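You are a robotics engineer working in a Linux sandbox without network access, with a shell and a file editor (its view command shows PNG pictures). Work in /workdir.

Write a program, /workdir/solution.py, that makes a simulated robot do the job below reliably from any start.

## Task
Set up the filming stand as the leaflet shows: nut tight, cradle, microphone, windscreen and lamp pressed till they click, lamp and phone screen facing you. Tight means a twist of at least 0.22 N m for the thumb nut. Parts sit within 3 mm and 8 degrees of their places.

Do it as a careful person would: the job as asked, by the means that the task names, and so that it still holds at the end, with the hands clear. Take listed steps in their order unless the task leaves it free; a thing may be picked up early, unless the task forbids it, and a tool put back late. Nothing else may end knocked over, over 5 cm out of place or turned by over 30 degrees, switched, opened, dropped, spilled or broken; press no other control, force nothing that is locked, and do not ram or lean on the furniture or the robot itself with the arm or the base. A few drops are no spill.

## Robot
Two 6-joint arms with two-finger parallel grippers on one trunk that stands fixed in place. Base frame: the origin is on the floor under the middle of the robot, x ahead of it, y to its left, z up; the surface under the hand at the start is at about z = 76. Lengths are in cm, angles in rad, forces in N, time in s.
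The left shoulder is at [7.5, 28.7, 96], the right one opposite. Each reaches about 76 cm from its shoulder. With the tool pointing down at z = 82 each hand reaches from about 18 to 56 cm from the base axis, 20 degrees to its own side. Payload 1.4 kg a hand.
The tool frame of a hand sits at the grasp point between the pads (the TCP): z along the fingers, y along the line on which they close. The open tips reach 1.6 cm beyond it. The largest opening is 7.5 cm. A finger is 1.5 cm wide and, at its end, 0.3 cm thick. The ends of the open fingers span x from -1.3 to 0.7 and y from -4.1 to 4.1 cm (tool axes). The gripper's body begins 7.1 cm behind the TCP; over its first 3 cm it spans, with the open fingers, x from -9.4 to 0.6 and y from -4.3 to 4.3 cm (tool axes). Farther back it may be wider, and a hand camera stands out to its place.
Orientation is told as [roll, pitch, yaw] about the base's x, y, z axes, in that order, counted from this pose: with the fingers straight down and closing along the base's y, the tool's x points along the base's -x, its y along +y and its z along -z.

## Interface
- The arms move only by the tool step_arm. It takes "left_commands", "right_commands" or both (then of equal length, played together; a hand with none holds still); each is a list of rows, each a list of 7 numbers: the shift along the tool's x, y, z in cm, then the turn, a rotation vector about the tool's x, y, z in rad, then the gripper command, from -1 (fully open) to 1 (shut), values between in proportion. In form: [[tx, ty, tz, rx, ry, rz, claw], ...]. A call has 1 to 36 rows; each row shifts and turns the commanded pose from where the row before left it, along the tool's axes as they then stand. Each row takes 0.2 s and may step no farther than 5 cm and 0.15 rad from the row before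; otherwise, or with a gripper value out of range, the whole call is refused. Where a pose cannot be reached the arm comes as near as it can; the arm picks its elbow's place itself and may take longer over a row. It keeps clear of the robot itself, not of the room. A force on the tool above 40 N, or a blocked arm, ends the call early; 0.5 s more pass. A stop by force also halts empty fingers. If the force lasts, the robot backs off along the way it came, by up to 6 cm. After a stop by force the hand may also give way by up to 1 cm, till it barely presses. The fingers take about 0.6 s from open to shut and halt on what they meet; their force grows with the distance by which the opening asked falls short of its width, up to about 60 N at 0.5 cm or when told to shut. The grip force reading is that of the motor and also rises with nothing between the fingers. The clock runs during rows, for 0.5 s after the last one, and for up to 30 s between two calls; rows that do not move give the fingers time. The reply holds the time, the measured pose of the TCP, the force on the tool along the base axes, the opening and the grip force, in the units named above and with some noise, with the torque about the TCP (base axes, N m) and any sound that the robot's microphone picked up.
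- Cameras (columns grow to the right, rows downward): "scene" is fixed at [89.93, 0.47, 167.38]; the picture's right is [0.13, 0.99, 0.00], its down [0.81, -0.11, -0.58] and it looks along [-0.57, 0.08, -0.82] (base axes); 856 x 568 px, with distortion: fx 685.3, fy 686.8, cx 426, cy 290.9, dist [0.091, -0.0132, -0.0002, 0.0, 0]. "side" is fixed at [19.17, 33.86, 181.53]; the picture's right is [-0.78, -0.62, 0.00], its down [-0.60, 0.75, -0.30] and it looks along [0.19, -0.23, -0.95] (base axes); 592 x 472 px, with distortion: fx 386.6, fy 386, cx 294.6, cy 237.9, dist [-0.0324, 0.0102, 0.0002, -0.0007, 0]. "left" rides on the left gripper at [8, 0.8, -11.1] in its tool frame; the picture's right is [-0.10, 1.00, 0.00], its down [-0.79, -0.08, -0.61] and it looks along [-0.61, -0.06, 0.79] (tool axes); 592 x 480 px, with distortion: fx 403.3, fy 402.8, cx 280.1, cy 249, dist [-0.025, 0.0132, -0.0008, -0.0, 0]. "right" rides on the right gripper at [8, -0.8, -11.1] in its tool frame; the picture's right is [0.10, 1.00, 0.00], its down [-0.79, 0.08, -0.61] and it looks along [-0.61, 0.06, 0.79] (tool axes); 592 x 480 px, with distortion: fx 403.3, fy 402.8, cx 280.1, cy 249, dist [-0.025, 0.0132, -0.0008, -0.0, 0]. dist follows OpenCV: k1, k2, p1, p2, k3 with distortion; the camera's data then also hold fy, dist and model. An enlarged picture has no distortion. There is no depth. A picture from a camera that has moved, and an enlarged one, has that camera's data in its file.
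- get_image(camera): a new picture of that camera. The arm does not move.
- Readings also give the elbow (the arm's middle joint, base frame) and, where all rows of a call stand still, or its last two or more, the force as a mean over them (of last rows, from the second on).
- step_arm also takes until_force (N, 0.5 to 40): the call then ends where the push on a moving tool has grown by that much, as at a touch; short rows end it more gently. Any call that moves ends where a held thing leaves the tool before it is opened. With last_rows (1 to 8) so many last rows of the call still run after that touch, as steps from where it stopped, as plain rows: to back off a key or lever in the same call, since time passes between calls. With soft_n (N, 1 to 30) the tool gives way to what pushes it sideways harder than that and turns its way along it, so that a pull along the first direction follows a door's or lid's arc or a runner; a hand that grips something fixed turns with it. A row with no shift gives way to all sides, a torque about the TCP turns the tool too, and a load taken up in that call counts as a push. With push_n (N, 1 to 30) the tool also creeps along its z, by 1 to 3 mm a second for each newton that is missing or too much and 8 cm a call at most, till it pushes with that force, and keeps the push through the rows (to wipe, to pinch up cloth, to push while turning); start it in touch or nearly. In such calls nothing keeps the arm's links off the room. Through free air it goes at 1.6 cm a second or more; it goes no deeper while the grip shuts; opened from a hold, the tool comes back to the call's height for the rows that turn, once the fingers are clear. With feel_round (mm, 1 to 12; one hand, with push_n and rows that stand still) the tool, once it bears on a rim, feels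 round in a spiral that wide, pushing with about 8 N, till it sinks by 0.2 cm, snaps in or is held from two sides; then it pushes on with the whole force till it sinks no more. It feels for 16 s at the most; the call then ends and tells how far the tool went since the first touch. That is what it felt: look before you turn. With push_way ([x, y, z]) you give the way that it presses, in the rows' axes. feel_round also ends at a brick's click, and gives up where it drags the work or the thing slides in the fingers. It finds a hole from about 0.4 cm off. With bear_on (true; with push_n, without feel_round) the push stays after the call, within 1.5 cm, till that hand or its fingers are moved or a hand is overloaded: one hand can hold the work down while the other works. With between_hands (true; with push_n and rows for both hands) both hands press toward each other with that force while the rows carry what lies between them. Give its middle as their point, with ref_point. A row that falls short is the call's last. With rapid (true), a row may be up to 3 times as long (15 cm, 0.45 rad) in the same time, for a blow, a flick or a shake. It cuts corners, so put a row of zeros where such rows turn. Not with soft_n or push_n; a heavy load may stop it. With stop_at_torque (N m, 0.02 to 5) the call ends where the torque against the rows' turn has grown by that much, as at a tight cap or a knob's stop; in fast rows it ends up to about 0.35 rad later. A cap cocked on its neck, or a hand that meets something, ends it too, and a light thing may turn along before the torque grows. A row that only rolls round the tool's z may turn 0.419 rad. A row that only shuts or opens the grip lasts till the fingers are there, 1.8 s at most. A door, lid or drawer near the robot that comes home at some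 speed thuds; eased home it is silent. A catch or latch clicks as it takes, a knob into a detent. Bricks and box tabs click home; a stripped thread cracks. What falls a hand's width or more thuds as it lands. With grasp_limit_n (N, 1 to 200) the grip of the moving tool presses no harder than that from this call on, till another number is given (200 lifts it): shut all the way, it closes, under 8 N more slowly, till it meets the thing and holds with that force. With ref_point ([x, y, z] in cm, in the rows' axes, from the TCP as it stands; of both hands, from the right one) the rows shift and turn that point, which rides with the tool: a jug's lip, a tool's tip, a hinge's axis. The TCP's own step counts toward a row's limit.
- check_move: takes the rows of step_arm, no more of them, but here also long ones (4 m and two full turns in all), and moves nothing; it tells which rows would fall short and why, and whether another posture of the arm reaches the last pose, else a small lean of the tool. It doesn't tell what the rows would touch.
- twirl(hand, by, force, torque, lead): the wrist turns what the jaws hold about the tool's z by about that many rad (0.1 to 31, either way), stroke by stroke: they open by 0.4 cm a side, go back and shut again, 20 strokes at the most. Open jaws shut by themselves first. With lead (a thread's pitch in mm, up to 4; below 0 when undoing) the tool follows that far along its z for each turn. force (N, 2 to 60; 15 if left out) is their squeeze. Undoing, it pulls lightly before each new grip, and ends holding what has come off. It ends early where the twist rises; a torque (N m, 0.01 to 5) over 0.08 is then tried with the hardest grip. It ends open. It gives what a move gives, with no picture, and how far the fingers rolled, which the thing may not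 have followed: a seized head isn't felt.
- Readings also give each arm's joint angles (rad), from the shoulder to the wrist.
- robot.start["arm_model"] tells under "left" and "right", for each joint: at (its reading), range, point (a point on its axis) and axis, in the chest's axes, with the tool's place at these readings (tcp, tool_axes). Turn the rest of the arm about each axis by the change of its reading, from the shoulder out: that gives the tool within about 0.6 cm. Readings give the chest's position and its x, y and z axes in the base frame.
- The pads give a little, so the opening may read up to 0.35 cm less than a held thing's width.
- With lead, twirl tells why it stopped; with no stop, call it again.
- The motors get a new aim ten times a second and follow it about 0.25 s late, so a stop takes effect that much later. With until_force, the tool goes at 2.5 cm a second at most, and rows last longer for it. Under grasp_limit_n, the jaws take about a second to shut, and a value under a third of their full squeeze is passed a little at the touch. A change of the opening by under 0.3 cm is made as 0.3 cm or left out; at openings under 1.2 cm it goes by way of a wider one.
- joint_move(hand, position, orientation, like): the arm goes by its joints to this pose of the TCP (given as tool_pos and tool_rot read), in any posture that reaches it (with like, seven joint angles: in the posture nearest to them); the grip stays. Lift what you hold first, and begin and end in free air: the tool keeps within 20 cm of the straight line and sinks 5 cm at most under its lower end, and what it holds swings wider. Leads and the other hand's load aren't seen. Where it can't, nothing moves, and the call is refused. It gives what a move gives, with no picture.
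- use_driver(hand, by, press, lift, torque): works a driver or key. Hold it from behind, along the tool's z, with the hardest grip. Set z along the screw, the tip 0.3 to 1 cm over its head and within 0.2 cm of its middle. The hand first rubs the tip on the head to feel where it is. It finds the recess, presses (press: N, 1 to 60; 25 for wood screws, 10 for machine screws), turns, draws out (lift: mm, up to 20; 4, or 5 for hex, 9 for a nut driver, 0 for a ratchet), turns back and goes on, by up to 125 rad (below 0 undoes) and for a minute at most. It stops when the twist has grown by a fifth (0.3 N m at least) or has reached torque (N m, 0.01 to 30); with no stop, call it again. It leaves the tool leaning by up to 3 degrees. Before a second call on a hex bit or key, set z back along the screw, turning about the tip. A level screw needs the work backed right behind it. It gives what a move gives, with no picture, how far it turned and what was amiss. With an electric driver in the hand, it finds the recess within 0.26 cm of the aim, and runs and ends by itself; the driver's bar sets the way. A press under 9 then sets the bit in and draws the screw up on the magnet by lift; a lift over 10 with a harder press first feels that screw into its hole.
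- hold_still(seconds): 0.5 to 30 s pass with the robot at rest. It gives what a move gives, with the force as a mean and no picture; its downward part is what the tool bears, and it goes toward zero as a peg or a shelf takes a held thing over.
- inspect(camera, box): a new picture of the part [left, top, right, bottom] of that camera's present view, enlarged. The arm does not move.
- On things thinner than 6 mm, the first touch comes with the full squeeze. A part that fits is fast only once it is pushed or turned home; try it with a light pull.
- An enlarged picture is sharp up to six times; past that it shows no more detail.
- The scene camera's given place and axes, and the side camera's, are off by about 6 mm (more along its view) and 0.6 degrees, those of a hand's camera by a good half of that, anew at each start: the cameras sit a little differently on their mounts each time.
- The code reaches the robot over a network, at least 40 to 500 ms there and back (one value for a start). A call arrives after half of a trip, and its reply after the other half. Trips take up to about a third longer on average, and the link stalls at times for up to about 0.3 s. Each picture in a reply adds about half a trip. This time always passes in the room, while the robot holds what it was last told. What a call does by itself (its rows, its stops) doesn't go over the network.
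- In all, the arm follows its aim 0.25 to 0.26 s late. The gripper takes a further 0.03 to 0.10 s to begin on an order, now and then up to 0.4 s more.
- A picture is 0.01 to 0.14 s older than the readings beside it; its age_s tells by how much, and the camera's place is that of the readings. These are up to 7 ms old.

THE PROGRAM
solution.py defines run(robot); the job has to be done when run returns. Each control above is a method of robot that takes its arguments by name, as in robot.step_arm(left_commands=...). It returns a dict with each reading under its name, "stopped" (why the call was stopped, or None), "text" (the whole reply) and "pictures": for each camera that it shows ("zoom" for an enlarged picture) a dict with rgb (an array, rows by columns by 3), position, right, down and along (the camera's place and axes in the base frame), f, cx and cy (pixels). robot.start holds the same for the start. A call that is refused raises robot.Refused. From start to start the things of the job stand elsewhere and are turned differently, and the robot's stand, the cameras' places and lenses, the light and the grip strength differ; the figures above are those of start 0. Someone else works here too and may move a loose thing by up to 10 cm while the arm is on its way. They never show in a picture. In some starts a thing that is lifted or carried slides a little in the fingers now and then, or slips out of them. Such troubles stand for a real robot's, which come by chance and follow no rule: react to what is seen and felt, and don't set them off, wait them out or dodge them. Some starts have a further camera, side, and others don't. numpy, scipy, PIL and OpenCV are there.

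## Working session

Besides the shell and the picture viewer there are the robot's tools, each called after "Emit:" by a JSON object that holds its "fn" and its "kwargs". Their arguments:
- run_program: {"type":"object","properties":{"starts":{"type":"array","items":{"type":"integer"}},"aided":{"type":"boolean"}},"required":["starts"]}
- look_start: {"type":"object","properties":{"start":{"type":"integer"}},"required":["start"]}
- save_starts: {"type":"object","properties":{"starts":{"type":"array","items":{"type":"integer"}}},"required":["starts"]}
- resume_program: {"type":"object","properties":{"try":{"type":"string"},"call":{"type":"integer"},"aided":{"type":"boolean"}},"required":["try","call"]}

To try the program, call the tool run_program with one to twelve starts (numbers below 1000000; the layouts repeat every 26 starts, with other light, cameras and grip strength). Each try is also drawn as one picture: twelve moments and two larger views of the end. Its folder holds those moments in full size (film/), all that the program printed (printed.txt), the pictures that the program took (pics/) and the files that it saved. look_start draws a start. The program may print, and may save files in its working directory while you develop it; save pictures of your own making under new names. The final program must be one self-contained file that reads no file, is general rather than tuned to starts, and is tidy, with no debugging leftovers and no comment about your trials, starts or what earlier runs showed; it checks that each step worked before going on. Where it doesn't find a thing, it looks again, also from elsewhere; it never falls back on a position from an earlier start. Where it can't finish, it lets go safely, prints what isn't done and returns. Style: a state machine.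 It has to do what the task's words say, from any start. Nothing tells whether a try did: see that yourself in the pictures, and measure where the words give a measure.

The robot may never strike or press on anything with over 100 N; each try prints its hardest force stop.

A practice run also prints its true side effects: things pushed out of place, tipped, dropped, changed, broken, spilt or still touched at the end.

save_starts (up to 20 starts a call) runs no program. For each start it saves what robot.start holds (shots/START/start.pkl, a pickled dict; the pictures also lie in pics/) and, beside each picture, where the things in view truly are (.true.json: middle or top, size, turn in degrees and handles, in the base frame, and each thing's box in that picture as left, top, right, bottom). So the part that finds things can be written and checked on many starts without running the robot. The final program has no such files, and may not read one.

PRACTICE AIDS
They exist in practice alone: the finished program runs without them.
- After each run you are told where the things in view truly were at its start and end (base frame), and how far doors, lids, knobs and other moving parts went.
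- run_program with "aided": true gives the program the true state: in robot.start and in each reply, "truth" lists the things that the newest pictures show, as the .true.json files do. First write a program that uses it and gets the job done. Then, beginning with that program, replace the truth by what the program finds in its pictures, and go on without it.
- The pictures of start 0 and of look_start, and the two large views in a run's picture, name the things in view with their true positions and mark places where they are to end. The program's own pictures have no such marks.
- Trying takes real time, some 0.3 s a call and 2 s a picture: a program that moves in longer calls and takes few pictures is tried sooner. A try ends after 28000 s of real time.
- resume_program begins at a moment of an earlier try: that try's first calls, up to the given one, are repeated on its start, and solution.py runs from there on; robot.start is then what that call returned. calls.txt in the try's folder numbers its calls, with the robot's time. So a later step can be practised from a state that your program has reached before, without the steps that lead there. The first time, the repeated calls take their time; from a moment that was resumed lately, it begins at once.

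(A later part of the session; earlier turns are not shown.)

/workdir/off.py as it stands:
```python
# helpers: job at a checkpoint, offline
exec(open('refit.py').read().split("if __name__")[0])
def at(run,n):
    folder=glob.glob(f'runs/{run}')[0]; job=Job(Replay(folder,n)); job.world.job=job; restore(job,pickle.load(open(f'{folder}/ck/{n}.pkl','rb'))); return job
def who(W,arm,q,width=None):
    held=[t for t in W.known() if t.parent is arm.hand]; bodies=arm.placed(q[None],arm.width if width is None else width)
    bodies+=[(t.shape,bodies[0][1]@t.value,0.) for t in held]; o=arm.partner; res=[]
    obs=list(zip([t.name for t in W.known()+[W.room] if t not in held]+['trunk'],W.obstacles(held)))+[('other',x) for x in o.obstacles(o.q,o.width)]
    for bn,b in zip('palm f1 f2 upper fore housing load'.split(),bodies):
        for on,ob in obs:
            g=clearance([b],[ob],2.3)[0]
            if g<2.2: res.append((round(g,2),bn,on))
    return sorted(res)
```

Emit:
{"fn": "run_program", "kwargs": {"starts": [166,167,168,169,170,171,172,173,174,1023]}}

```text
start 166: the program ran to its end; ended at 1367 s after 747 calls; force stops 0; side effects: none; picture: runs/061_start166/film.png
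truly, at the start (base frame, cm): shutter remote middle [50.3, -37.6, 77.5], turned -171.0 degrees; cross bar middle [40.0, -1.0, 78.4], turned -90.0 degrees; pink phone middle [59.5, -32.0, 84.2], turned 0.0 degrees; thumb nut middle [40.6, -22.4, 77.6], turned -38.0 degrees; phone cradle middle [53.7, -24.9, 77.7], turned 103.0 degrees; microphone middle [42.1, 19.6, 77.9], turned -175.0 degrees; foam windscreen middle [45.4, 32.3, 78.9], turned 119.0 degrees; small ring lamp middle [59.0, 30.0, 87.6], turned -90.0 degrees; filming stand work board middle [52.0, 0.0, 78.0], turned -90.0 degrees; filming stand foot middle [57.0, 0.0, 82.6], turned -90.0 degrees
truly, at the end (base frame, cm): shutter remote middle [54.2, -0.1, 78.9], turned -91.0 degrees; cross bar middle [59.8, -2.0, 83.4], turned -90.0 degrees; pink phone middle [59.9, -13.7, 91.9], turned -91.0 degrees; thumb nut middle [59.8, 0.0, 84.6], turned 11.0 degrees; phone cradle middle [59.9, -13.5, 85.1], turned 89.0 degrees; microphone middle [59.7, 10.5, 86.6], turned -109.0 degrees; foam windscreen middle [59.7, 10.5, 90.0], turned 134.0 degrees; small ring lamp middle [59.8, 0.0, 95.7], turned -90.0 degrees
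nut: stopped in row 8 (right hand): the held thing left the tool; the commanded pose is now the measured one
phone: the fingers missed it
The stand is set up.

start 167: the program ran to its end; ended at 1304 s after 713 calls; force stops 0; side effects: none; picture: runs/061_start167/film.png
truly, at the start (base frame, cm): shutter remote middle [41.2, -30.4, 77.5], turned 116.0 degrees; cross bar middle [40.0, 4.0, 78.4], turned -90.0 degrees; pink phone middle [59.5, -27.0, 84.2], turned 0.0 degrees; thumb nut middle [42.9, -13.7, 77.6], turned -57.0 degrees; phone cradle middle [35.1, -16.1, 77.7], turned 103.0 degrees; microphone middle [50.5, 28.9, 77.9], turned -86.0 degrees; foam windscreen middle [37.7, 33.6, 78.9], turned 109.0 degrees; small ring lamp middle [59.0, 35.0, 87.6], turned -90.0 degrees; filming stand work board middle [52.0, 5.0, 78.0], turned -90.0 degrees; filming stand foot middle [57.0, 5.0, 82.6], turned -90.0 degrees
truly, at the end (base frame, cm): shutter remote middle [54.2, 5.0, 78.9], turned -90.0 degrees; cross bar middle [59.8, 3.0, 83.4], turned -91.0 degrees; pink phone middle [59.6, -8.6, 91.8], turned -90.0 degrees; thumb nut middle [59.8, 5.0, 84.6], turned -34.0 degrees; phone cradle middle [59.6, -8.5, 85.0], turned 89.0 degrees; microphone middle [59.9, 15.5, 86.6], turned 167.0 degrees; foam windscreen middle [59.9, 15.5, 90.0], turned 31.0 degrees; small ring lamp middle [59.8, 5.0, 95.7], turned -90.0 degrees
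The stand is set up.

start 168: the program ran to its end; ended at 1262 s after 557 calls; force stops 0; side effects: none; picture: runs/061_start168/film.png
truly, at the start (base frame, cm): shutter remote middle [53.4, -31.9, 77.5], turned -12.0 degrees; cross bar middle [30.0, 4.0, 78.4], turned -90.0 degrees; pink phone middle [49.5, -27.0, 84.2], turned 0.0 degrees; thumb nut middle [43.3, -20.1, 77.6], turned -139.0 degrees; phone cradle middle [28.3, -22.3, 77.7], turned 110.0 degrees; microphone middle [33.4, 27.5, 77.9], turned 167.0 degrees; foam windscreen middle [39.0, 28.5, 78.9], turned 164.0 degrees; small ring lamp middle [49.0, 35.0, 87.6], turned -90.0 degrees; filming stand work board middle [42.0, 5.0, 78.0], turned -90.0 degrees; filming stand foot middle [47.0, 5.0, 82.6], turned -90.0 degrees
truly, at the end (base frame, cm): shutter remote middle [44.2, 4.9, 78.9], turned -90.0 degrees; cross bar middle [49.8, 3.0, 83.4], turned -91.0 degrees; pink phone middle [49.6, -8.7, 91.9], turned -91.0 degrees; thumb nut middle [49.8, 5.0, 84.6], turned -157.0 degrees; phone cradle middle [49.7, -8.5, 85.1], turned 89.0 degrees; microphone middle [49.9, 15.5, 86.6], turned -165.0 degrees; foam windscreen middle [49.9, 15.5, 90.0], turned 62.0 degrees; small ring lamp middle [49.8, 5.0, 95.7], turned -89.0 degrees
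truly, parts that move: laptop lid turns from 0 (shut) to 125 (open) degrees: 110.1 at the start, 110.1 to 110.1 on the way, 110.1 at the end
The stand is set up.

start 169: the program ran to its end; ended at 1065 s after 574 calls; force stops 0; side effects: none; picture: runs/061_start169/film.png
truly, at the start (base frame, cm): shutter remote middle [38.5, -24.1, 77.5], turned 124.0 degrees; cross bar middle [30.0, 9.0, 78.4], turned -90.0 degrees; pink phone middle [49.5, -22.0, 84.2], turned 0.0 degrees; thumb nut middle [45.5, -4.9, 77.6], turned 159.0 degrees; phone cradle middle [54.7, -3.8, 77.7], turned -9.0 degrees; microphone middle [43.3, 25.2, 77.9], turned -129.0 degrees; foam windscreen middle [27.9, 39.1, 78.9], turned 116.0 degrees; small ring lamp middle [49.0, 40.0, 87.6], turned -90.0 degrees; filming stand work board middle [42.0, 10.0, 78.0], turned -90.0 degrees; filming stand foot middle [47.0, 10.0, 82.6], turned -90.0 degrees; leaflet middle [72.0, 10.0, 89.3], turned -90.0 degrees
truly, at the end (base frame, cm): shutter remote middle [44.2, 10.0, 78.9], turned -90.0 degrees; cross bar middle [49.8, 8.0, 83.4], turned -90.0 degrees; pink phone middle [49.8, -3.6, 91.8], turned -91.0 degrees; thumb nut middle [49.8, 10.0, 84.6], turned 167.0 degrees; phone cradle middle [49.8, -3.5, 85.0], turned 89.0 degrees; microphone middle [49.8, 20.5, 86.5], turned -164.0 degrees; foam windscreen middle [49.8, 20.5, 90.0], turned 117.0 degrees; small ring lamp middle [49.8, 10.0, 95.7], turned -89.0 degrees; dragon t-shirt middle [40.4, -65.4, 80.1], its own corners (two of the hem, then the upper outer ends) [[26.9, -61.0, 76.2], [40.5, -63.6, 76.1], [31.9, -73.0, 76.3], [33.5, -57.6, 76.1]], the middle of its top edge [54.4, -66.3, 76.9],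 13% lying open; filming stand work board middle [42.0, 10.0, 78.0], turned -90.0 degrees; filming stand foot middle [47.0, 10.0, 82.6], turned -90.0 degrees
cradle: it does not show where it was
The stand is set up.

start 170: the program ran to its end; ended at 1272 s after 705 calls; force stops 0; side effects: none; picture: runs/061_start170/film.png
truly, at the start (base frame, cm): shutter remote middle [50.2, -34.9, 77.5], turned -74.0 degrees; cross bar middle [40.0, -1.0, 78.4], turned -90.0 degrees; pink phone middle [59.5, -32.0, 84.2], turned 0.0 degrees; thumb nut middle [51.0, -17.7, 77.6], turned 56.0 degrees; phone cradle middle [40.2, -22.7, 77.7], turned 24.0 degrees; microphone middle [51.0, 15.4, 78.0], turned -42.0 degrees; foam windscreen middle [46.7, 24.6, 78.9], turned -100.0 degrees; small ring lamp middle [59.0, 30.0, 87.6], turned -90.0 degrees; filming stand work board middle [52.0, 0.0, 78.0], turned -90.0 degrees; filming stand foot middle [57.0, 0.0, 82.6], turned -90.0 degrees
truly, at the end (base frame, cm): shutter remote middle [54.2, 0.0, 78.9], turned -89.0 degrees; cross bar middle [59.8, -2.0, 83.4], turned -89.0 degrees; pink phone middle [59.9, -13.5, 91.9], turned -89.0 degrees; thumb nut middle [59.8, 0.0, 84.6], turned 33.0 degrees; phone cradle middle [59.9, -13.5, 85.1], turned 91.0 degrees; microphone middle [59.7, 10.5, 86.6], turned 168.0 degrees; foam windscreen middle [59.7, 10.5, 90.0], turned -70.0 degrees; small ring lamp middle [59.8, 0.0, 95.7], turned -90.0 degrees
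The stand is set up.

start 171: the program ran to its end; ended at 1073 s after 591 calls; force stops 0; side effects: none; picture: runs/061_start171/film.png
truly, at the start (base frame, cm): shutter remote middle [54.5, -38.6, 77.5], turned -71.0 degrees; cross bar middle [35.0, -1.0, 78.4], turned -90.0 degrees; pink phone middle [54.5, -32.0, 84.2], turned 0.0 degrees; thumb nut middle [53.0, -21.9, 77.6], turned 39.0 degrees; phone cradle middle [33.2, -27.6, 77.7], turned -158.0 degrees; microphone middle [46.8, 21.9, 77.9], turned -20.0 degrees; foam windscreen middle [35.2, 24.7, 78.9], turned 177.0 degrees; small ring lamp middle [54.0, 30.0, 87.6], turned -90.0 degrees; filming stand work board middle [47.0, 0.0, 78.0], turned -90.0 degrees; filming stand foot middle [52.0, 0.0, 82.6], turned -90.0 degrees
truly, at the end (base frame, cm): shutter remote middle [49.2, 0.0, 78.9], turned -90.0 degrees; cross bar middle [54.8, -2.0, 83.4], turned -91.0 degrees; pink phone middle [54.5, -13.6, 91.8], turned -92.0 degrees; thumb nut middle [54.8, 0.0, 84.6], turned 45.0 degrees; phone cradle middle [54.6, -13.5, 85.1], turned 88.0 degrees; microphone middle [54.9, 10.5, 86.6], turned -154.0 degrees; foam windscreen middle [54.9, 10.5, 90.0], turned -139.0 degrees; small ring lamp middle [54.8, 0.0, 95.7], turned -90.0 degrees
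The stand is set up.

start 172: the program ran to its end; ended at 1138 s after 628 calls; force stops 0; side effects: none; picture: runs/061_start172/film.png
truly, at the start (base frame, cm): shutter remote middle [56.2, -28.5, 77.5], turned -128.0 degrees; cross bar middle [35.0, 9.0, 78.4], turned -90.0 degrees; pink phone middle [54.5, -22.0, 84.2], turned 0.0 degrees; thumb nut middle [61.8, -7.4, 77.6], turned -28.0 degrees; phone cradle middle [29.1, -1.3, 77.3], turned 92.0 degrees; microphone middle [48.5, 27.7, 77.9], turned 103.0 degrees; foam windscreen middle [38.0, 36.4, 78.9], turned -91.0 degrees; small ring lamp middle [54.0, 40.0, 87.6], turned -90.0 degrees; filming stand work board middle [47.0, 10.0, 78.0], turned -90.0 degrees; filming stand foot middle [52.0, 10.0, 82.6], turned -90.0 degrees
truly, at the end (base frame, cm): shutter remote middle [49.2, 10.0, 78.9], turned -90.0 degrees; cross bar middle [54.8, 8.0, 83.4], turned -90.0 degrees; pink phone middle [54.8, -3.5, 91.8], turned -90.0 degrees; thumb nut middle [54.8, 10.0, 84.6], turned -1.0 degrees; phone cradle middle [54.9, -3.5, 85.1], turned 90.0 degrees; microphone middle [54.7, 20.5, 86.6], turned -139.0 degrees; foam windscreen middle [54.7, 20.5, 90.0], turned 171.0 degrees; small ring lamp middle [54.8, 10.0, 95.7], turned -89.0 degrees; dragon t-shirt middle [45.4, -65.4, 80.1], its own corners (two of the hem, then the upper outer ends) [[31.9, -61.0, 76.2], [45.5, -63.6, 76.1], [36.9, -73.0, 76.3], [38.5, -57.6, 76.1]], the middle of its top edge [59.4, -66.3, 76.9], 13% lying open
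The stand is set up.

start 173: the program ran to its end; ended at 1082 s after 593 calls; force stops 0; side effects: none; picture: runs/061_start173/film.png
truly, at the start (base frame, cm): shutter remote middle [43.0, -27.3, 77.5], turned -1.0 degrees; cross bar middle [35.0, 9.0, 78.4], turned -90.0 degrees; pink phone middle [54.5, -22.0, 84.2], turned 0.0 degrees; thumb nut middle [55.4, -3.6, 77.6], turned -69.0 degrees; phone cradle middle [36.5, -11.3, 77.7], turned -163.0 degrees; microphone middle [49.8, 25.3, 77.9], turned -19.0 degrees; foam windscreen middle [44.5, 37.8, 78.9], turned 47.0 degrees; small ring lamp middle [54.0, 40.0, 87.6], turned -90.0 degrees; filming stand work board middle [47.0, 10.0, 78.0], turned -90.0 degrees; filming stand foot middle [52.0, 10.0, 82.6], turned -90.0 degrees
truly, at the end (base frame, cm): shutter remote middle [49.2, 10.0, 78.9], turned -90.0 degrees; cross bar middle [54.8, 8.0, 83.4], turned -90.0 degrees; pink phone middle [54.9, -3.5, 91.8], turned -91.0 degrees; thumb nut middle [54.8, 10.0, 84.6], turned -91.0 degrees; phone cradle middle [54.9, -3.5, 85.0], turned 89.0 degrees; microphone middle [54.7, 20.5, 86.6], turned -121.0 degrees; foam windscreen middle [54.7, 20.5, 90.0], turned 101.0 degrees; small ring lamp middle [54.8, 10.0, 95.7], turned -89.0 degrees; dragon t-shirt middle [45.4, -65.4, 80.1], its own corners (two of the hem, then the upper outer ends) [[31.9, -61.0, 76.2], [45.5, -63.6, 76.1], [36.9, -73.0, 76.3], [38.5, -57.6, 76.1]], the middle of its top edge [59.4, -66.3, 76.9], 13% lying open
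The stand is set up.

start 174: the program ran to its end; ended at 960 s after 522 calls; force stops 0; side effects: none; picture: runs/061_start174/film.png
truly, at the start (base frame, cm): shutter remote middle [47.9, -39.3, 77.5], turned 81.0 degrees; cross bar middle [25.0, -1.0, 78.4], turned -90.0 degrees; pink phone middle [44.5, -32.0, 84.2], turned 0.0 degrees; thumb nut middle [32.2, -13.0, 77.6], turned 107.0 degrees; phone cradle middle [26.5, -24.6, 77.7], turned 176.0 degrees; microphone middle [39.4, 23.1, 77.9], turned -73.0 degrees; foam windscreen middle [32.9, 27.1, 78.9], turned -124.0 degrees; small ring lamp middle [44.0, 30.0, 87.6], turned -90.0 degrees; filming stand work board middle [37.0, 0.0, 78.0], turned -90.0 degrees; filming stand foot middle [42.0, 0.0, 82.6], turned -90.0 degrees; leaflet middle [67.0, 0.0, 89.3], turned -90.0 degrees
truly, at the end (base frame, cm): shutter remote middle [39.2, 0.0, 78.9], turned -90.0 degrees; cross bar middle [44.8, -2.0, 83.4], turned -91.0 degrees; pink phone middle [44.6, -13.5, 91.9], turned -90.0 degrees; thumb nut middle [44.8, 0.0, 84.6], turned 38.0 degrees; phone cradle middle [44.7, -13.5, 85.1], turned 90.0 degrees; microphone middle [44.9, 10.5, 86.6], turned 150.0 degrees; foam windscreen middle [44.9, 10.5, 90.0], turned -160.0 degrees; small ring lamp middle [44.8, 0.0, 95.7], turned -90.0 degrees
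truly, parts that move: laptop lid turns from 0 (shut) to 125 (open) degrees: 110.1 at the start, 110.1 to 110.1 on the way, 110.1 at the end
remote: something is in its way
The stand is set up.

start 1023: the program ran to its end; ended at 1328 s after 629 calls; force stops 0; side effects: none; picture: runs/061_start1023/film.png
truly, at the start (base frame, cm): shutter remote middle [63.3, -28.1, 77.5], turned 18.0 degrees; cross bar middle [35.0, 4.0, 78.4], turned -90.0 degrees; pink phone middle [54.5, -27.0, 84.2], turned 0.0 degrees; thumb nut middle [36.7, -15.8, 77.6], turned -14.0 degrees; phone cradle middle [57.4, -35.0, 77.7], turned 12.0 degrees; microphone middle [45.7, 32.5, 77.9], turned -137.0 degrees; foam windscreen middle [37.3, 30.7, 78.9], turned 72.0 degrees; small ring lamp middle [54.0, 35.0, 87.6], turned -90.0 degrees; filming stand work board middle [47.0, 5.0, 78.0], turned -90.0 degrees; filming stand foot middle [52.0, 5.0, 82.6], turned -90.0 degrees
truly, at the end (base frame, cm): shutter remote middle [49.2, 5.0, 78.9], turned -90.0 degrees; cross bar middle [54.8, 3.0, 83.4], turned -90.0 degrees; pink phone middle [54.7, -8.6, 91.9], turned -91.0 degrees; thumb nut middle [54.8, 5.0, 84.6], turned 8.0 degrees; phone cradle middle [54.8, -8.5, 85.1], turned 89.0 degrees; microphone middle [54.8, 15.5, 86.6], turned -164.0 degrees; foam windscreen middle [54.8, 15.5, 90.0], turned 78.0 degrees; small ring lamp middle [54.8, 5.0, 95.7], turned -90.0 degrees
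truly, parts that move: laptop lid turns from 0 (shut) to 125 (open) degrees: 110.1 at the start, 110.1 to 110.1 on the way, 110.1 at the end
The stand is set up.
```

```bash
cd /workdir && cp solution.py v/final_061.py && cat t37.py && for r in 055 056 057 058 061; do python3 t37.py $r; done; ls runs/061_start171
```

```text
exec(open('off.py').read())
import re
for folder in sorted(glob.glob(f'runs/{sys.argv[1]}*')):
    run=os.path.basename(folder); job=None; line=run+':'
    for l in open(f'{folder}/log.txt'):
        m=re.match(r'== (\d+) (\S+) (\w+)',l)
        if m and (m[2],m[3]) in [('bar','release'),('nut','seat'),('nut','tighten'),('nut','release'),('cradle','press'),('microphone','seat'),('microphone','press'),('windscreen','press'),('phone','release'),('-','check')]:
            if job is None: job=at(run,int(m[1]))
            else: restore(job,pickle.load(open(f'{folder}/ck/{m[1]}.pkl','rb')))
            W=job.world; R=inv(W.things['foot'].T)@W.things['bar'].T
            line+=f' {m[2][:3]}.{m[3][:3]} {10*(apply(R,[0,-13.47,1])[0]-2.8):+.1f}'
            if m[3]=='tighten': line+=f'(tilt {np.degrees(R[2,1]):.1f})'
    print(line)
055_start112: bar.rel -0.2 nut.sea +1.0 nut.tig +1.2(tilt 14.8) nut.rel +0.0 nut.tig +2.6(tilt -0.3) nut.rel -0.0 cra.pre +0.1 mic.sea +0.5 mic.pre +0.6 win.pre +0.8 pho.rel +0.9 -.che +1.0
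055_start115: bar.rel +0.1 nut.sea +1.8 nut.tig +1.5(tilt 14.9) nut.rel +0.0 nut.tig -1.3(tilt -0.2) nut.rel +0.0 nut.tig -2.5(tilt -0.2) nut.rel -0.0 cra.pre -5.5 mic.sea -5.2 mic.pre -5.3 win.pre -4.8 pho.rel -4.3 -.che -4.4
055_start121: bar.rel +0.2 nut.sea +1.1 nut.tig +1.2(tilt 14.9) nut.rel -0.0 nut.tig -1.0(tilt -0.0) nut.rel -0.0 nut.tig +1.3(tilt -0.2) nut.rel -0.0 cra.pre +0.8 mic.sea +1.1 mic.pre +0.8 win.pre +0.5 pho.rel +0.5 -.che +0.9
055_start122: bar.rel -0.1 nut.sea +1.2 nut.tig +1.3(tilt 13.9) nut.rel +0.0 nut.tig +1.6(tilt -0.0) nut.rel -0.0 cra.pre +0.5 mic.sea +1.2 mic.pre +0.9 win.pre +0.7 pho.rel +1.3 -.che +1.6
055_start123: bar.rel -0.4 nut.sea +1.4 nut.tig +1.2(tilt 15.0) nut.rel +0.0 nut.tig -0.9(tilt 0.1) nut.rel -0.0 nut.tig +1.5(tilt 0.1) nut.rel -0.0 cra.pre +0.9 cra.pre +1.3 mic.sea +1.2 mic.pre +1.1 win.pre +1.8 pho.rel +2.6 pho.rel +1.7 -.che +1.5
055_start125: bar.rel +1.2 nut.sea -4.7 nut.tig -4.7(tilt 4.6) nut.rel +0.0 nut.tig -1.0(tilt -0.2) nut.rel -0.0 nut.tig +1.3(tilt 0.1) nut.rel -0.0 cra.pre -0.8 mic.sea -0.5 mic.pre -0.1 win.pre -0.4 pho.rel -0.4 pho.rel +0.0 -.che +0.1
055_start126: bar.rel -0.4 nut.sea +1.2 nut.tig +1.3(tilt 14.2) nut.rel +0.0 nut.tig +0.4(tilt -0.1) nut.rel -0.0 nut.tig +2.0(tilt 0.2) nut.rel +0.0 cra.pre +0.3 mic.sea -0.7 mic.pre +0.3 win.pre +0.3 pho.rel +0.1 -.che +0.5
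055_start129: bar.rel +0.6 nut.sea +0.5 nut.tig +0.4(tilt 13.6) nut.rel -0.0 nut.tig +1.7(tilt 0.0) nut.rel +0.0 cra.pre +0.4 mic.sea +0.7 mic.pre +0.1 win.pre +0.4 pho.rel +0.6 -.che +1.1
055_start135: bar.rel +1.0 nut.sea +0.9 nut.tig +1.1(tilt 14.9) nut.rel -0.0 nut.tig +2.3(tilt -0.2) nut.rel -0.0 cra.pre +0.3 mic.sea +0.4 mic.pre +0.4 win.pre +0.5 pho.rel +1.0 -.che +0.5
055_start140: bar.rel +0.7 nut.sea +0.6 nut.tig +1.2(tilt 14.9) nut.rel -0.0 nut.tig -0.9(tilt -0.0) nut.rel -0.0 nut.tig +1.1(tilt 0.0) nut.rel -0.0 cra.pre -0.1 mic.sea +0.5 mic.pre +0.7 win.pre +0.5 pho.rel +0.8 -.che +1.0
056_start141: bar.rel +0.0 nut.sea +1.9 nut.tig +1.7(tilt 14.8) nut.rel +0.0 nut.tig +1.0(tilt 0.1) nut.rel +0.0 nut.tig +1.5(tilt 0.1) nut.rel +0.0 cra.pre +1.1 mic.sea +0.8 mic.pre +1.1 win.pre +2.7 pho.rel +2.6 -.che +2.8
056_start142: bar.rel +1.2 nut.sea +1.2 nut.tig +1.5(tilt 14.8) nut.rel -0.0 nut.tig -6.0(tilt 0.1) nut.rel -0.0 cra.pre +1.1 mic.sea +1.0 mic.pre +2.0 win.pre +1.9 pho.rel +1.8 -.che +1.9
056_start143: bar.rel +0.6 nut.sea +1.1 nut.tig +1.1(tilt 15.0) nut.rel +0.0 nut.tig +1.5(tilt -0.0) nut.rel +0.0 cra.pre +0.6 mic.sea -0.1 mic.pre -0.1 win.pre +0.0 pho.rel +0.2 -.che +0.0
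056_start144: bar.rel +0.3 nut.sea +1.3 nut.tig +1.1(tilt 14.3) nut.rel -0.0 nut.tig +1.1(tilt 0.0) nut.rel -0.0 cra.pre -0.9 mic.sea -0.9 mic.pre -0.8 win.pre -0.3 pho.rel -0.5 -.che -0.4
056_start145: bar.rel -0.6 nut.sea +0.2 nut.tig +0.4(tilt 13.4) nut.rel -0.0 nut.tig +1.5(tilt 0.1) nut.rel +0.0 nut.tig +1.4(tilt -0.0) nut.rel -0.0 cra.pre +1.2 mic.sea +1.1 mic.pre +1.4 win.pre +0.9 pho.rel +1.6 -.che +1.2
056_start146: bar.rel -0.4 nut.sea +0.3 nut.tig +0.3(tilt 13.7) nut.rel -0.0 nut.tig +1.6(tilt 0.1) nut.rel -0.0 cra.pre -0.2 mic.sea -0.9 mic.pre -1.1 win.pre -1.1 pho.rel -0.7 -.che -1.2
056_start147: bar.rel +0.8 nut.sea +3.5 nut.tig +3.3(tilt 8.6) nut.tig -7.2(tilt 1.2) nut.tig -8.2(tilt 0.6) nut.rel -0.0 nut.tig +0.9(tilt 0.1) nut.rel -0.0 nut.tig +1.0(tilt 0.1) nut.rel +0.0 cra.pre +0.2 mic.sea -0.3 mic.pre -0.2 win.pre -0.0 pho.rel +0.2 -.che -0.2
056_start148: bar.rel +0.1 nut.sea +1.1 nut.tig +1.1(tilt 14.7) nut.rel -0.0 nut.tig +1.6(tilt -0.0) nut.rel +0.0 cra.pre +0.6 mic.sea +0.2 mic.pre +0.1 win.pre +0.3 pho.rel +0.9 -.che +0.9
056_start149: bar.rel +0.1 nut.sea +0.7 nut.tig +0.8(tilt 13.2) nut.rel -0.0 nut.tig -1.0(tilt -0.2) nut.rel +0.0 nut.tig +1.9(tilt -0.2) nut.rel +0.0 cra.pre +1.2 mic.sea +1.3 mic.pre +1.7 win.pre +1.9 pho.rel +2.5 pho.rel +1.5 -.che +1.3
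056_start150: bar.rel -0.0 nut.sea +0.9 nut.tig +1.1(tilt 15.0) nut.rel -0.0 nut.tig +1.7(tilt -0.1) nut.rel +0.0 cra.pre +0.6 mic.sea +0.8 mic.pre +0.7 win.pre +0.6 pho.rel +1.4 -.che +0.2
058_start152: bar.rel -0.7 nut.sea +0.5 nut.tig +0.7(tilt 13.0) nut.rel -0.0 nut.tig +1.7(tilt -0.0) nut.rel -0.0 cra.pre +0.1 mic.sea -0.3 mic.pre +0.3 win.pre +0.0 pho.rel -0.7 -.che -0.3
058_start153: bar.rel -0.1 nut.sea +1.2 nut.tig +0.9(tilt 14.9) nut.rel -0.0 nut.tig -1.3(tilt 0.1) nut.rel +0.0 nut.tig +1.7(tilt 0.1) nut.rel +0.0 cra.pre +0.9 mic.sea +0.9 mic.pre +0.2 win.pre +1.3 pho.rel +0.9 -.che +0.7
058_start158: bar.rel +0.7 nut.sea +1.1 nut.tig +1.0(tilt 15.1) nut.tig -1.7(tilt 0.8) nut.rel -0.0 nut.tig +1.4(tilt -0.0) nut.rel -0.0 cra.pre +0.3 mic.sea -1.9 mic.pre -1.8 win.pre -1.9 pho.rel -1.9 -.che -1.7
058_start161: bar.rel +0.6 nut.sea +1.2 nut.tig +1.3(tilt 15.1) nut.rel -0.0 nut.tig +1.9(tilt 0.0) nut.rel +0.0 cra.pre +0.1 mic.sea +0.3 mic.pre +0.6 win.pre +0.5 pho.rel +0.6 -.che +1.0
058_start162: bar.rel +0.0 nut.sea +1.2 nut.tig +1.3(tilt 14.5) nut.rel +0.0 nut.tig +1.0(tilt 0.0) nut.rel +0.0 cra.pre +0.0 mic.sea -0.4 mic.pre +0.4 win.pre +0.2 pho.rel +0.5 -.che -0.5
058_start163: bar.rel +1.1 nut.sea -1.5 nut.tig -3.2(tilt 11.3) nut.rel +0.0 nut.tig +1.0(tilt 0.0) nut.rel -0.0 cra.pre +0.5 mic.sea +0.7 mic.pre +0.5 win.pre +1.4 pho.rel +1.5 -.che +1.0
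058_start164: bar.rel +0.0 nut.sea +0.9 nut.tig +0.5(tilt 13.6) nut.rel -0.0 nut.tig +1.7(tilt -0.2) nut.rel -0.0 cra.pre +0.7 mic.sea +1.6 mic.pre -0.0 win.pre +1.3 win.pre +1.2
058_start165: bar.rel +0.8 nut.sea +1.3 nut.tig +0.8(tilt 13.9) nut.rel -0.0 nut.tig -3.7(tilt 0.1) nut.rel -0.0 nut.tig +1.5(tilt 0.1) nut.rel +0.0 cra.pre +0.2 mic.sea +0.3 mic.pre +1.3 win.pre +0.8 pho.rel +0.9 -.che +0.6
calls.txt
film
film.png
pics
printed.txt
solution.pyTraceback (most recent call last):
  File "/workdir/t37.py", line 5, in <module>
    for l in open(f'{folder}/log.txt'):
             ~~~~^^^^^^^^^^^^^^^^^^^^^
FileNotFoundError: [Errno 2] No such file or directory: 'runs/057_start151/log.txt'
Traceback (most recent call last):
  File "/workdir/t37.py", line 5, in <module>
    for l in open(f'{folder}/log.txt'):
             ~~~~^^^^^^^^^^^^^^^^^^^^^
FileNotFoundError: [Errno 2] No such file or directory: 'runs/061_start1023/log.txt'
```

View /workdir/runs/061_start171/film.png

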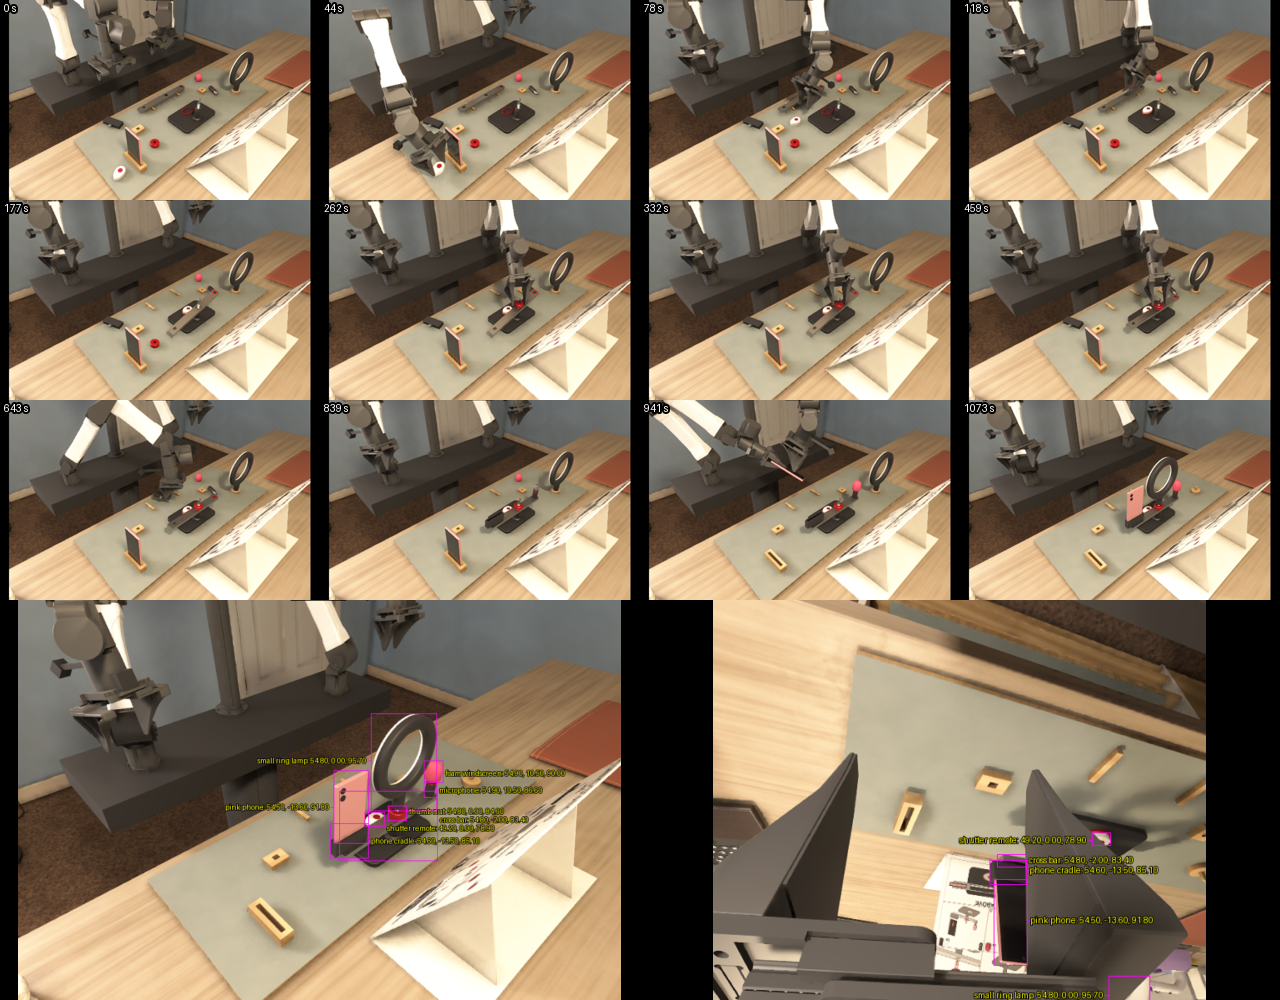

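```bash
cd /workdir && cat off.py dev.py && sed -n 1,90p src/parts.py
```

```text
# helpers: job at a checkpoint, offline
exec(open('refit.py').read().split("if __name__")[0])
def at(run,n):
    folder=glob.glob(f'runs/{run}')[0]; job=Job(Replay(folder,n)); job.world.job=job; restore(job,pickle.load(open(f'{folder}/ck/{n}.pkl','rb'))); return job
def who(W,arm,q,width=None):
    held=[t for t in W.known() if t.parent is arm.hand]; bodies=arm.placed(q[None],arm.width if width is None else width)
    bodies+=[(t.shape,bodies[0][1]@t.value,0.) for t in held]; o=arm.partner; res=[]
    obs=list(zip([t.name for t in W.known()+[W.room] if t not in held]+['trunk'],W.obstacles(held)))+[('other',x) for x in o.obstacles(o.q,o.width)]
    for bn,b in zip('palm f1 f2 upper fore housing load'.split(),bodies):
        for on,ob in obs:
            g=clearance([b],[ob],2.3)[0]
            if g<2.2: res.append((round(g,2),bn,on))
    return sorted(res)


# ================================================================ development only
import os, pickle, time, traceback, sys, glob
np.set_printoptions(precision=2, suppress=True, linewidth=200)
import ctypes, resource
cv2.setNumThreads(1)
    for _n in ('openblas_set_num_threads', 'openblas_set_num_threads64_', 'scipy_openblas_set_num_threads', 'scipy_openblas_set_num_threads64_'):
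        try: getattr(ctypes.CDLL(_l), _n)(1)
        except AttributeError: pass
CFG = dict(stop_at=None, resume=None, state=None, overlays=True)
_t0 = time.time(); _log = None
def out(*a):
    global _log
    if _log is None: _log = open('log.txt', 'w')
    print(*a, file=_log, flush=True)
class Spy:
    def __init__(s, robot): s.r = robot; s.start = robot.start; s.Refused = robot.Refused; s.n = 0; s.last = robot.start; s.hist = []
    def __getattr__(s, k):
        f = getattr(s.r, k)
        def call(**kw):
            r = f(**kw); s.n += 1
            if 'clock' in r: s.last = r
            if k in ('inspect', 'get_image'):
                p = dict(next(iter(r['pictures'].values()))); p['rgb'] = cv2.imencode('.png', p['rgb'])[1]; os.makedirs('raw', exist_ok=True); pickle.dump(p, open(f'raw/{s.n}.pkl', 'wb'))
            for l in r['text'].split('\n') if k not in ('inspect', 'get_image') else ():
                if l.strip() and l.split(':')[0] not in s.start and 'joints allow' not in l and 'mean force' not in l and 'stops so far' not in l or l.startswith('stopped'): out('   >>', s.n, l[:400])
            return r
        return call
def overlay(view, bodies, others, flip):
    im = (255 * (np.clip(view.rgb, 0, 255) / 255) ** 0.7).astype(np.uint8)[:, :, ::-1].copy()
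    for b in bodies:
        o = Outline(view, b, others, 5.0)
        if len(o) < 2: continue
        o.place().candidates(4); g, t = o.misfit(1.8)
        for p, tt in zip(o.uv, t):
            u, v = np.round(p).astype(int); im[v:v + 2, u:u + 2] = (0, 255, 0) if tt > .35 else (255, 0, 255)
    return cv2.rotate(im, cv2.ROTATE_180) if flip else im
def rel(A, B):
    E = inv(A) @ B; return f"{(E[:3,3]*10).round(1)}mm {np.degrees(rotvec(E[:3,:3])).round(1)}"
def hl(T):
    z = T[:3, 2]; return f"{T[:3,3].round(1)} h{np.degrees(np.arctan2(z[1],z[0])):.0f} l{np.degrees(np.arccos(np.clip(-z[2],-1,1))):.0f}"
def snapshot(job):
    W = job.world; F = W.belief.frames
    return dict(values=W.belief.values(), parents=[F.index(f.parent) if f.parent else None for f in F], cov=W.belief.covariance,
                missing=[t.name for t in W.missing], votes={t.name: v for t, v in W.votes.items()}, todo=[s.part + '_' * (s.on == 'board') for s in job.todo], shaded=[s.part for s in job.shaded], fastened=[t.name for t in job.fastened],
                arms={h: {k: v for k, v in vars(a).items() if isinstance(v, (np.ndarray, float, int))} | dict(q=a.q) for h, a in W.arms.items()},
                extra={k: v for k, v in vars(job).items() if isinstance(v, (np.ndarray, float, int, bool, str))})
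def restore(job, S):
    W = job.world; F = W.belief.frames
    for f, p in zip(F, S['parents']): f.parent = None if p is None else F[p]
    for h, a in W.arms.items():
        d = dict(S['arms'][h]); a.flange.reading = d.pop('q'); vars(a).update(d)
    W.belief.set(S['values']); W.belief.covariance = S['cov']; W.missing = {W.things[n] for n in S['missing']}
    W.votes.update({W.things[n]: v for n, v in S.get('votes', {}).items()})
    job.fastened = {W.things[n] for n in S.get('fastened', [])}
    by = {s.part: s for s in STEPS} | {s.part + '_': aside(s) for s in STEPS}; job.shaded = [by[n] for n in S.get('shaded', [])]; job.todo = [by[n] for n in S['todo']]; vars(job).update(S['extra']); job.checks = job.checks or 3
def patch(cls, name, after):
    f = getattr(cls, name)
    def g(self, *a, **k):
        r = f(self, *a, **k); after(self, r, *a, **k); return r
    setattr(cls, name, g)
def _learn(W, q, view, bodies, *a, **k):
    view.q = q
def _measure(W, q, thing, views, *a, **k):
    n = W.robot.n; J = W.job
    s = f"  {n} see {thing.name} {q[0]:.2f}{' TURNED' if q[1] else ''}{' v%.0f' % W.votes[thing] if thing.name in TWINS else ''} [" + ' '.join(f"{v.camera.name}:{getattr(v,'q',0):.2f}" for v in views) + ']'
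    h = W.holder(thing)
    if h: s += f" inhand {rel(J.last_held,thing.value) if getattr(J,'last_held',None) is not None else ''}"; J.last_held = thing.value
    else: J.last_held = None
    if J.todo and thing is J.thing:
        base = J.bearer(J.step); S = J.seats(J.step); S = S[np.argmin(angle_between(S, thing.T))]
        if J.step.seat is not None and length(thing.position - S[:3, 3]) < 9 and (h or thing.parent is not W.board):
            s += f" toseat {rel(S,thing.T)} sd {(W.belief.spread(thing,base,thing.position)*10).round(2)}"
        elif not h and J.move: s += f" togrip {rel(thing.T@J.move.hold.grasp.T,J.move.hold.arm.hand.T)}"
    out(s)
    if CFG['overlays']: dump(W, views, n)
def dump(W, views, n):
    os.makedirs('ov', exist_ok=True)
    for v in views:
        fingers = W.arms[v.camera.name].fingers if v.camera.name in HANDS else []
        cv2.imwrite(f'ov/{n:04d}_{v.camera.name}.jpg', overlay(v, W.known() + fingers, W.solids(), v.camera.name in HANDS), [1, 88])
def _settle(arm, ok, T, point=None, **k):
    local = np.zeros(3) if point is None else apply(inv(arm._from), point)
    out(f"  {arm.robot.n} settle {bool(ok)} in {arm.robot.n-arm._n0} err {((apply(arm.hand.T,local)-apply(T,local))*10).round(1)} {angle_between(T,arm.hand.T):.1f}deg margin {arm.chain.margin(arm.q):.2f}")
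_s = Arm.settle
def _settle0(arm, *a, **k):
    arm._n0, arm._from = arm.robot.n, arm.hand.T; return _s(arm, *a, **k)
Arm.settle = _settle0
patch(World, 'learn', _learn); patch(World, 'measure', _measure); patch(Arm, 'settle', _settle)
patch(Arm, 'grip', lambda a, r, w, f=None: out(f"  {a.robot.n} grip {a.side} {w:.1f} {f} -> {a.width} {a.robot.last[a.side+'_grasp_force']}") if f else None)
def _look(W, views, *a, **k): W.looked = getattr(W, 'looked', [])[-5:] + [(W.robot.n, views)] if W.missing else []
patch(World, 'look', _look)
def _closer(W, r, thing, results): out(f"  closer {thing.name} {[(round(float(s), 2), apply(T, thing.shape.middle).round().tolist()) for s, T in results[:4]]} -> {r[0]:.2f}")
patch(Search, 'look_closer', _closer)
def _found(S, found):
    W = S.world
    out('  find', *[f"{t.name[:3]} {r[0][0]:.2f} {apply(r[0][1], t.shape.middle).round(1)} up{r[0][1][2,:3].round(1)}" for t, r in found.items()])
    for n, views in W.looked: dump(W, views, n)
    W.looked = []
patch(Search, 'run', _found)
def _route(R, m):
    s, T = '  route', R.thing.T
    while m:
        s += f" {m.hold.arm.side[0].upper()}{m.hold.grasp.width:.1f}{m.hold.grasp.T[:3,3].round(1)} {hl(T@m.hold.grasp.T)} > {hl(m.goal@m.hold.grasp.T)}{' ^' if m.aloft else ' _' if m.onward else ''}"; T = m.goal; m = m.onward
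    out(s, f'cost {R.cheapest()[1]:.1f}')
patch(Route, 'solve', _route)
patch(Job, 'skew', lambda j, r, c: out(f'  {j.world.robot.n} skew {r:+.2f} {list(c)}'))
_sight = Job.sight
def _sight0(job, arm, *a, **k):
    os.makedirs('sights', exist_ok=True); n = job.world.robot.n; S = snapshot(job); r = _sight(job, arm, *a, **k)
    pickle.dump((S, n, arm.side, a, k), open(f'sights/{job.world.robot.n}.pkl', 'wb')); return r
Job.sight = _sight0
def _follow(arm, r, path, load=None):
    J = arm.robot.job
    held = [t for t in J.world.things.values() if t.parent is arm.hand]
    if held: arm_c, arm.centre = arm.centre, apply(held[0].value, held[0].shape.middle)
    with open('lags.pkl', 'ab') as f: pickle.dump(dict(n=arm.robot.n, side=arm.side, held=held[0].name if held else None, loaded=load is not None, before=arm._before, q=arm.q, target=np.array(path)[-3:], cmd=arm.chain.inverse(arm.aim), droop=arm.droop(arm.q, arm.centre), lag=arm.lag.copy(), F=arm.force, M=arm.torque), f)
    if held: arm.centre = arm_c
    if load is not None and J.todo:
        out(f"    {arm.robot.n} push rows {len(path)} F {arm.force} M {arm.torque} w {arm.width} off {(J.offset()*10).round(1)}")
_f = Arm.follow
def _follow0(arm, *a, **k):
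    arm._before = arm.q; return _f(arm, *a, **k)
Arm.follow = _follow0
patch(Arm, 'follow', _follow)
class Halt(BaseException): pass
def traced(name):
    f = getattr(Job, name)
    def g(job):
        spy = job.world.robot; part = job.todo[0].part if job.todo else '-'
        out(f"== {spy.n} {part} {name} clock {spy.last['clock']:.0f} real {time.time()-_t0:.0f} cpu {time.process_time():.0f} mem {resource.getrusage(0).ru_maxrss//1024}")
        os.makedirs('ck', exist_ok=True); pickle.dump(snapshot(job), open(f'ck/{spy.n}.pkl', 'wb'))
        if CFG['stop_at'] == (part, name): raise Halt
        try: return f(job)
        except Setback as e: out('  !! SETBACK', e); raise
    setattr(Job, name, g)
def run(robot):
    for name in 'survey plan search shove make_room square straighten pick set_down hand_over seat press tighten release check recover finish give_up clear_way mend'.split():
        if hasattr(Job, name): traced(name)
    spy = Spy(robot)
    try:
        if CFG['resume']:
            folder, n = CFG['resume']; spy.start = pickle.load(open(f'{folder}/start.pkl', 'rb')); spy.n = n
        pickle.dump(spy.start, open('start.pkl', 'wb'))
        job = Job(spy); job.world.job = spy.job = job
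        if CFG['resume']:
            restore(job, pickle.load(open(f'{folder}/ck/{n}.pkl', 'rb')))
            if 'clock' not in spy.last: spy.last = dict(clock=0)
            if CFG['state'] not in (None, 'plan') and CFG.get('replan', True): job.plan()
        if 'experiment' in globals(): experiment(job, spy)
        else: job.run(getattr(job, CFG['state'] or ('plan' if CFG['resume'] else 'survey')))
    except Halt: out('halted')
    except Exception: out(traceback.format_exc())
    out(f"== {spy.n} end clock {spy.last['clock']:.0f} real {time.time()-_t0:.0f} cpu {time.process_time():.0f} mem {resource.getrusage(0).ru_maxrss//1024}")


# ---------------------------------------------------------------- the kit (z is up from each part's base)

POST, RING = np.array([2.8, 0, 0]), np.array([-2.8, 0, 1.43])  # on the foot
UPRIGHT = turn(-Y, 90)  # stands a slab on its edge, its face toward -x
EGG = np.array([[1.65 * math.sin(a) * (1 - 0.22 * math.cos(a)), -2.5 * math.cos(a)] for a in np.arange(16) * math.pi / 8])


def wedge(near, far, depth):
    return np.array([[depth, far], [-depth, near], [-depth, -near], [depth, -far]]) / 2


def board_shape():
    shape = Shape(1.0).loft(box((-17, 17), (-43, 43), (-0.9, 0)), METAL)
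    for y in (7, -9):
        shape.loft(prism(rectangle(5.95, 0.95), [(0, 0), (0, 0.93), (0.1, 1.03)]), WOOD, pose([-12, y, 0]), base=METAL)
    for T, outline, hole in ((pose([-4, -22, 0]), rectangle(3.2, 4.4), rectangle(1.13, 1.13)),
                             (pose([-4, 18, 0]), rectangle(3.2, 3.2), circle(0.47))):
        shape.loft(prism(outline, [(0, 0), (0, 1.21)]), WOOD, T, base=METAL).mark(hole, 1.21, DARK, METAL, T)
    shape.loft(prism(rectangle(9.2, 2.8), [(0, 0), (0, 2.2)]), WOOD, pose([7.5, -32, 0]), base=METAL)
    shape.solid(box((-0.5, 0.5), (-0.5, 0.5), (1.18, 3.4)), pose([7, 30, 0]))
    return shape.loft(lathe([(2.17, 0), (2.17, 1.18)]), WOOD, pose([7, 30, 0]), base=METAL)


def foot_shape():
    T = pose(POST)
    shape = Shape().loft(prism(rectangle(12, 19, 1.82), rounded(0, 1.43, 0.16)), DARK)
    shape.loft(lathe([(1.99, 1.43), (1.99, 1.82), (1.29, 2.23)]), DARK, T, base=DARK)
    shape.loft(lathe([(1.29, 2.23), (1.29, 5.97), (1.19, 6.07)]), DARK, T, base=DARK)
    shape.loft(prism(wedge(1.88, 1.15, 1.42), [(0, 6.07), (0, 6.76), (0.1, 7.03)]), METAL, T, base=DARK)
    shape.loft(lathe([(0.59, 7.03), (0.59, 9.0)]), METAL, T, base=METAL)
    shape.loft(prism(rectangle(0.545, 1.0), [(0, 9.2), (0, 11.25), (0.08, 11.4)]), METAL, T, base=METAL)
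    rim = prism(EGG, [(-0.37, 0), (-0.37, 0.4), (-0.05, 0.4), (-0.05, 0), (0.3, 0)])
    for k in range(len(EGG)):
        shape.solid(rim[:4, [k - 1, k]].swapaxes(0, 1), pose(RING))
    return shape.loft(rim, [RED, RED, RED, DARK], pose(RING), solid=False, base=DARK)


def remote_shape():
    return Shape().loft(prism(EGG, [(0, 0), (0, 1.17)]), LIGHT).mark(circle(0.8) + [0, 0.71], 1.24, RED, LIGHT)


def bar_shape():
    outline = np.array([[1.5, -15.9], [1.5, 11.3], [0.8, 11.9], [-0.8, 11.9], [-1.5, 11.3], [-1.5, -15.9]])
    shape = Shape().loft(prism(outline, [(0, 0), (0, 1)]), METAL)
    for z, T, key in ((1, pose(), wedge(2.01, 1.26, 1.48)), (0, turn(Y, 180), wedge(1.26, 2.01, 1.48))):
        for hole in (key, rectangle(1.15, 1.15) + [0, -13.47], circle(0.435) + [0, 10.5]):
            shape.mark(hole, z, DARK, METAL, T)
    return shape.mark(circle(1.06) + [0, 10.5], 1.02, RED, METAL).mark(circle(0.55) + [0, 10.5], 1.02, METAL, RED)


def nut_shape():
    return Shape().loft(lathe([(1.61, 0), (1.73, 0.12), (1.73, 1.4), (1.61, 1.52)]), RED).mark(circle(0.62), 1.52, DARK, METAL)


def cradle_shape():
    shape = Shape().loft(prism(rectangle(1.59, 7.9), [(0, 0), (0, 3.16)]), DARK).mark(rectangle(0.92, 7.28), 3.16, DARK, METAL)
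    return shape.loft(prism(rectangle(1.11, 1.11), [(0.07, -0.91), (0, -0.66), (0, 0)]), METAL)


def microphone_shape():
    body = lathe([(0.95, 0), (1.03, 0.08), (1.03, 3.02), (1.03, 3.33), (1.03, 3.94), (0.95, 4.02)])
    shape = Shape().loft(body, [DARK, DARK, RED, DARK, DARK]).loft(lathe([(0.29, -0.9), (0.36, -0.71), (0.36, 0)]), METAL)
    return shape.loft(lathe([(0.8, 4.02), (0.8, 5.78), (0.52, 6.22)]), METAL, base=DARK)


def windscreen_shape(squash=np.zeros(3)):
    """The foam, shrunk along a way by that vector's length."""
    rings = lathe([(1.5, 0), (1.7, 0.3), (1.7, 2.19), (1.55, 3.1), (1.09, 3.77), (0.05, 4.0)])
    return Shape().loft(rings - ((rings - 2 * Z) @ unit(squash))[..., None] * squash, RED)


def phone_shape():
    T, rings = pose(7.35 * Z) @ UPRIGHT, prism(rectangle(14.52, 7.0), [(0.08, -0.38), (-0.06, -0.26), (0, 0.38), (0.1, 0.38)])
    shape = Shape().loft(rings, [METAL, METAL, DARK], T)
    shape.plain = len(shape.ends)
    for up in (4.45, 5.95):
        shape.mark(circle(0.58) + [up, 2.2], 0.4, DARK, METAL, T @ turn(X, 180))
    return shape.mark(circle(0.215) + [6.68, 0], 0.4, METAL, DARK, T)


def lamp_shape():
    T = pose(11.35 * Z) @ UPRIGHT
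    outer = [(7.72, -0.96), (7.92, -0.88), (8.0, -0.68), (8.0, 0.39), (8.0, 0.65), (7.88, 0.94), (7.59, 1.06)]
    rings = lathe([(5.89, -0.96), *outer, *[(13.61 - r, z) for r, z in outer[::-1]]], 64)
    shape = Shape(0.8).loft(rings, [DARK] * 4 + [LIGHT] * 7 + [DARK] * 3, T, solid=False, creases=False)
    for k in range(0, 64, 4):
        shape.solid(rings[[1, 3, 5, 7, 8, 10, 12, 14]][:, [k, (k + 4) % 64]].swapaxes(0, 1), T)
    return shape.loft(lathe([(1.18, 0), (1.18, 3.2)]), DARK)
```

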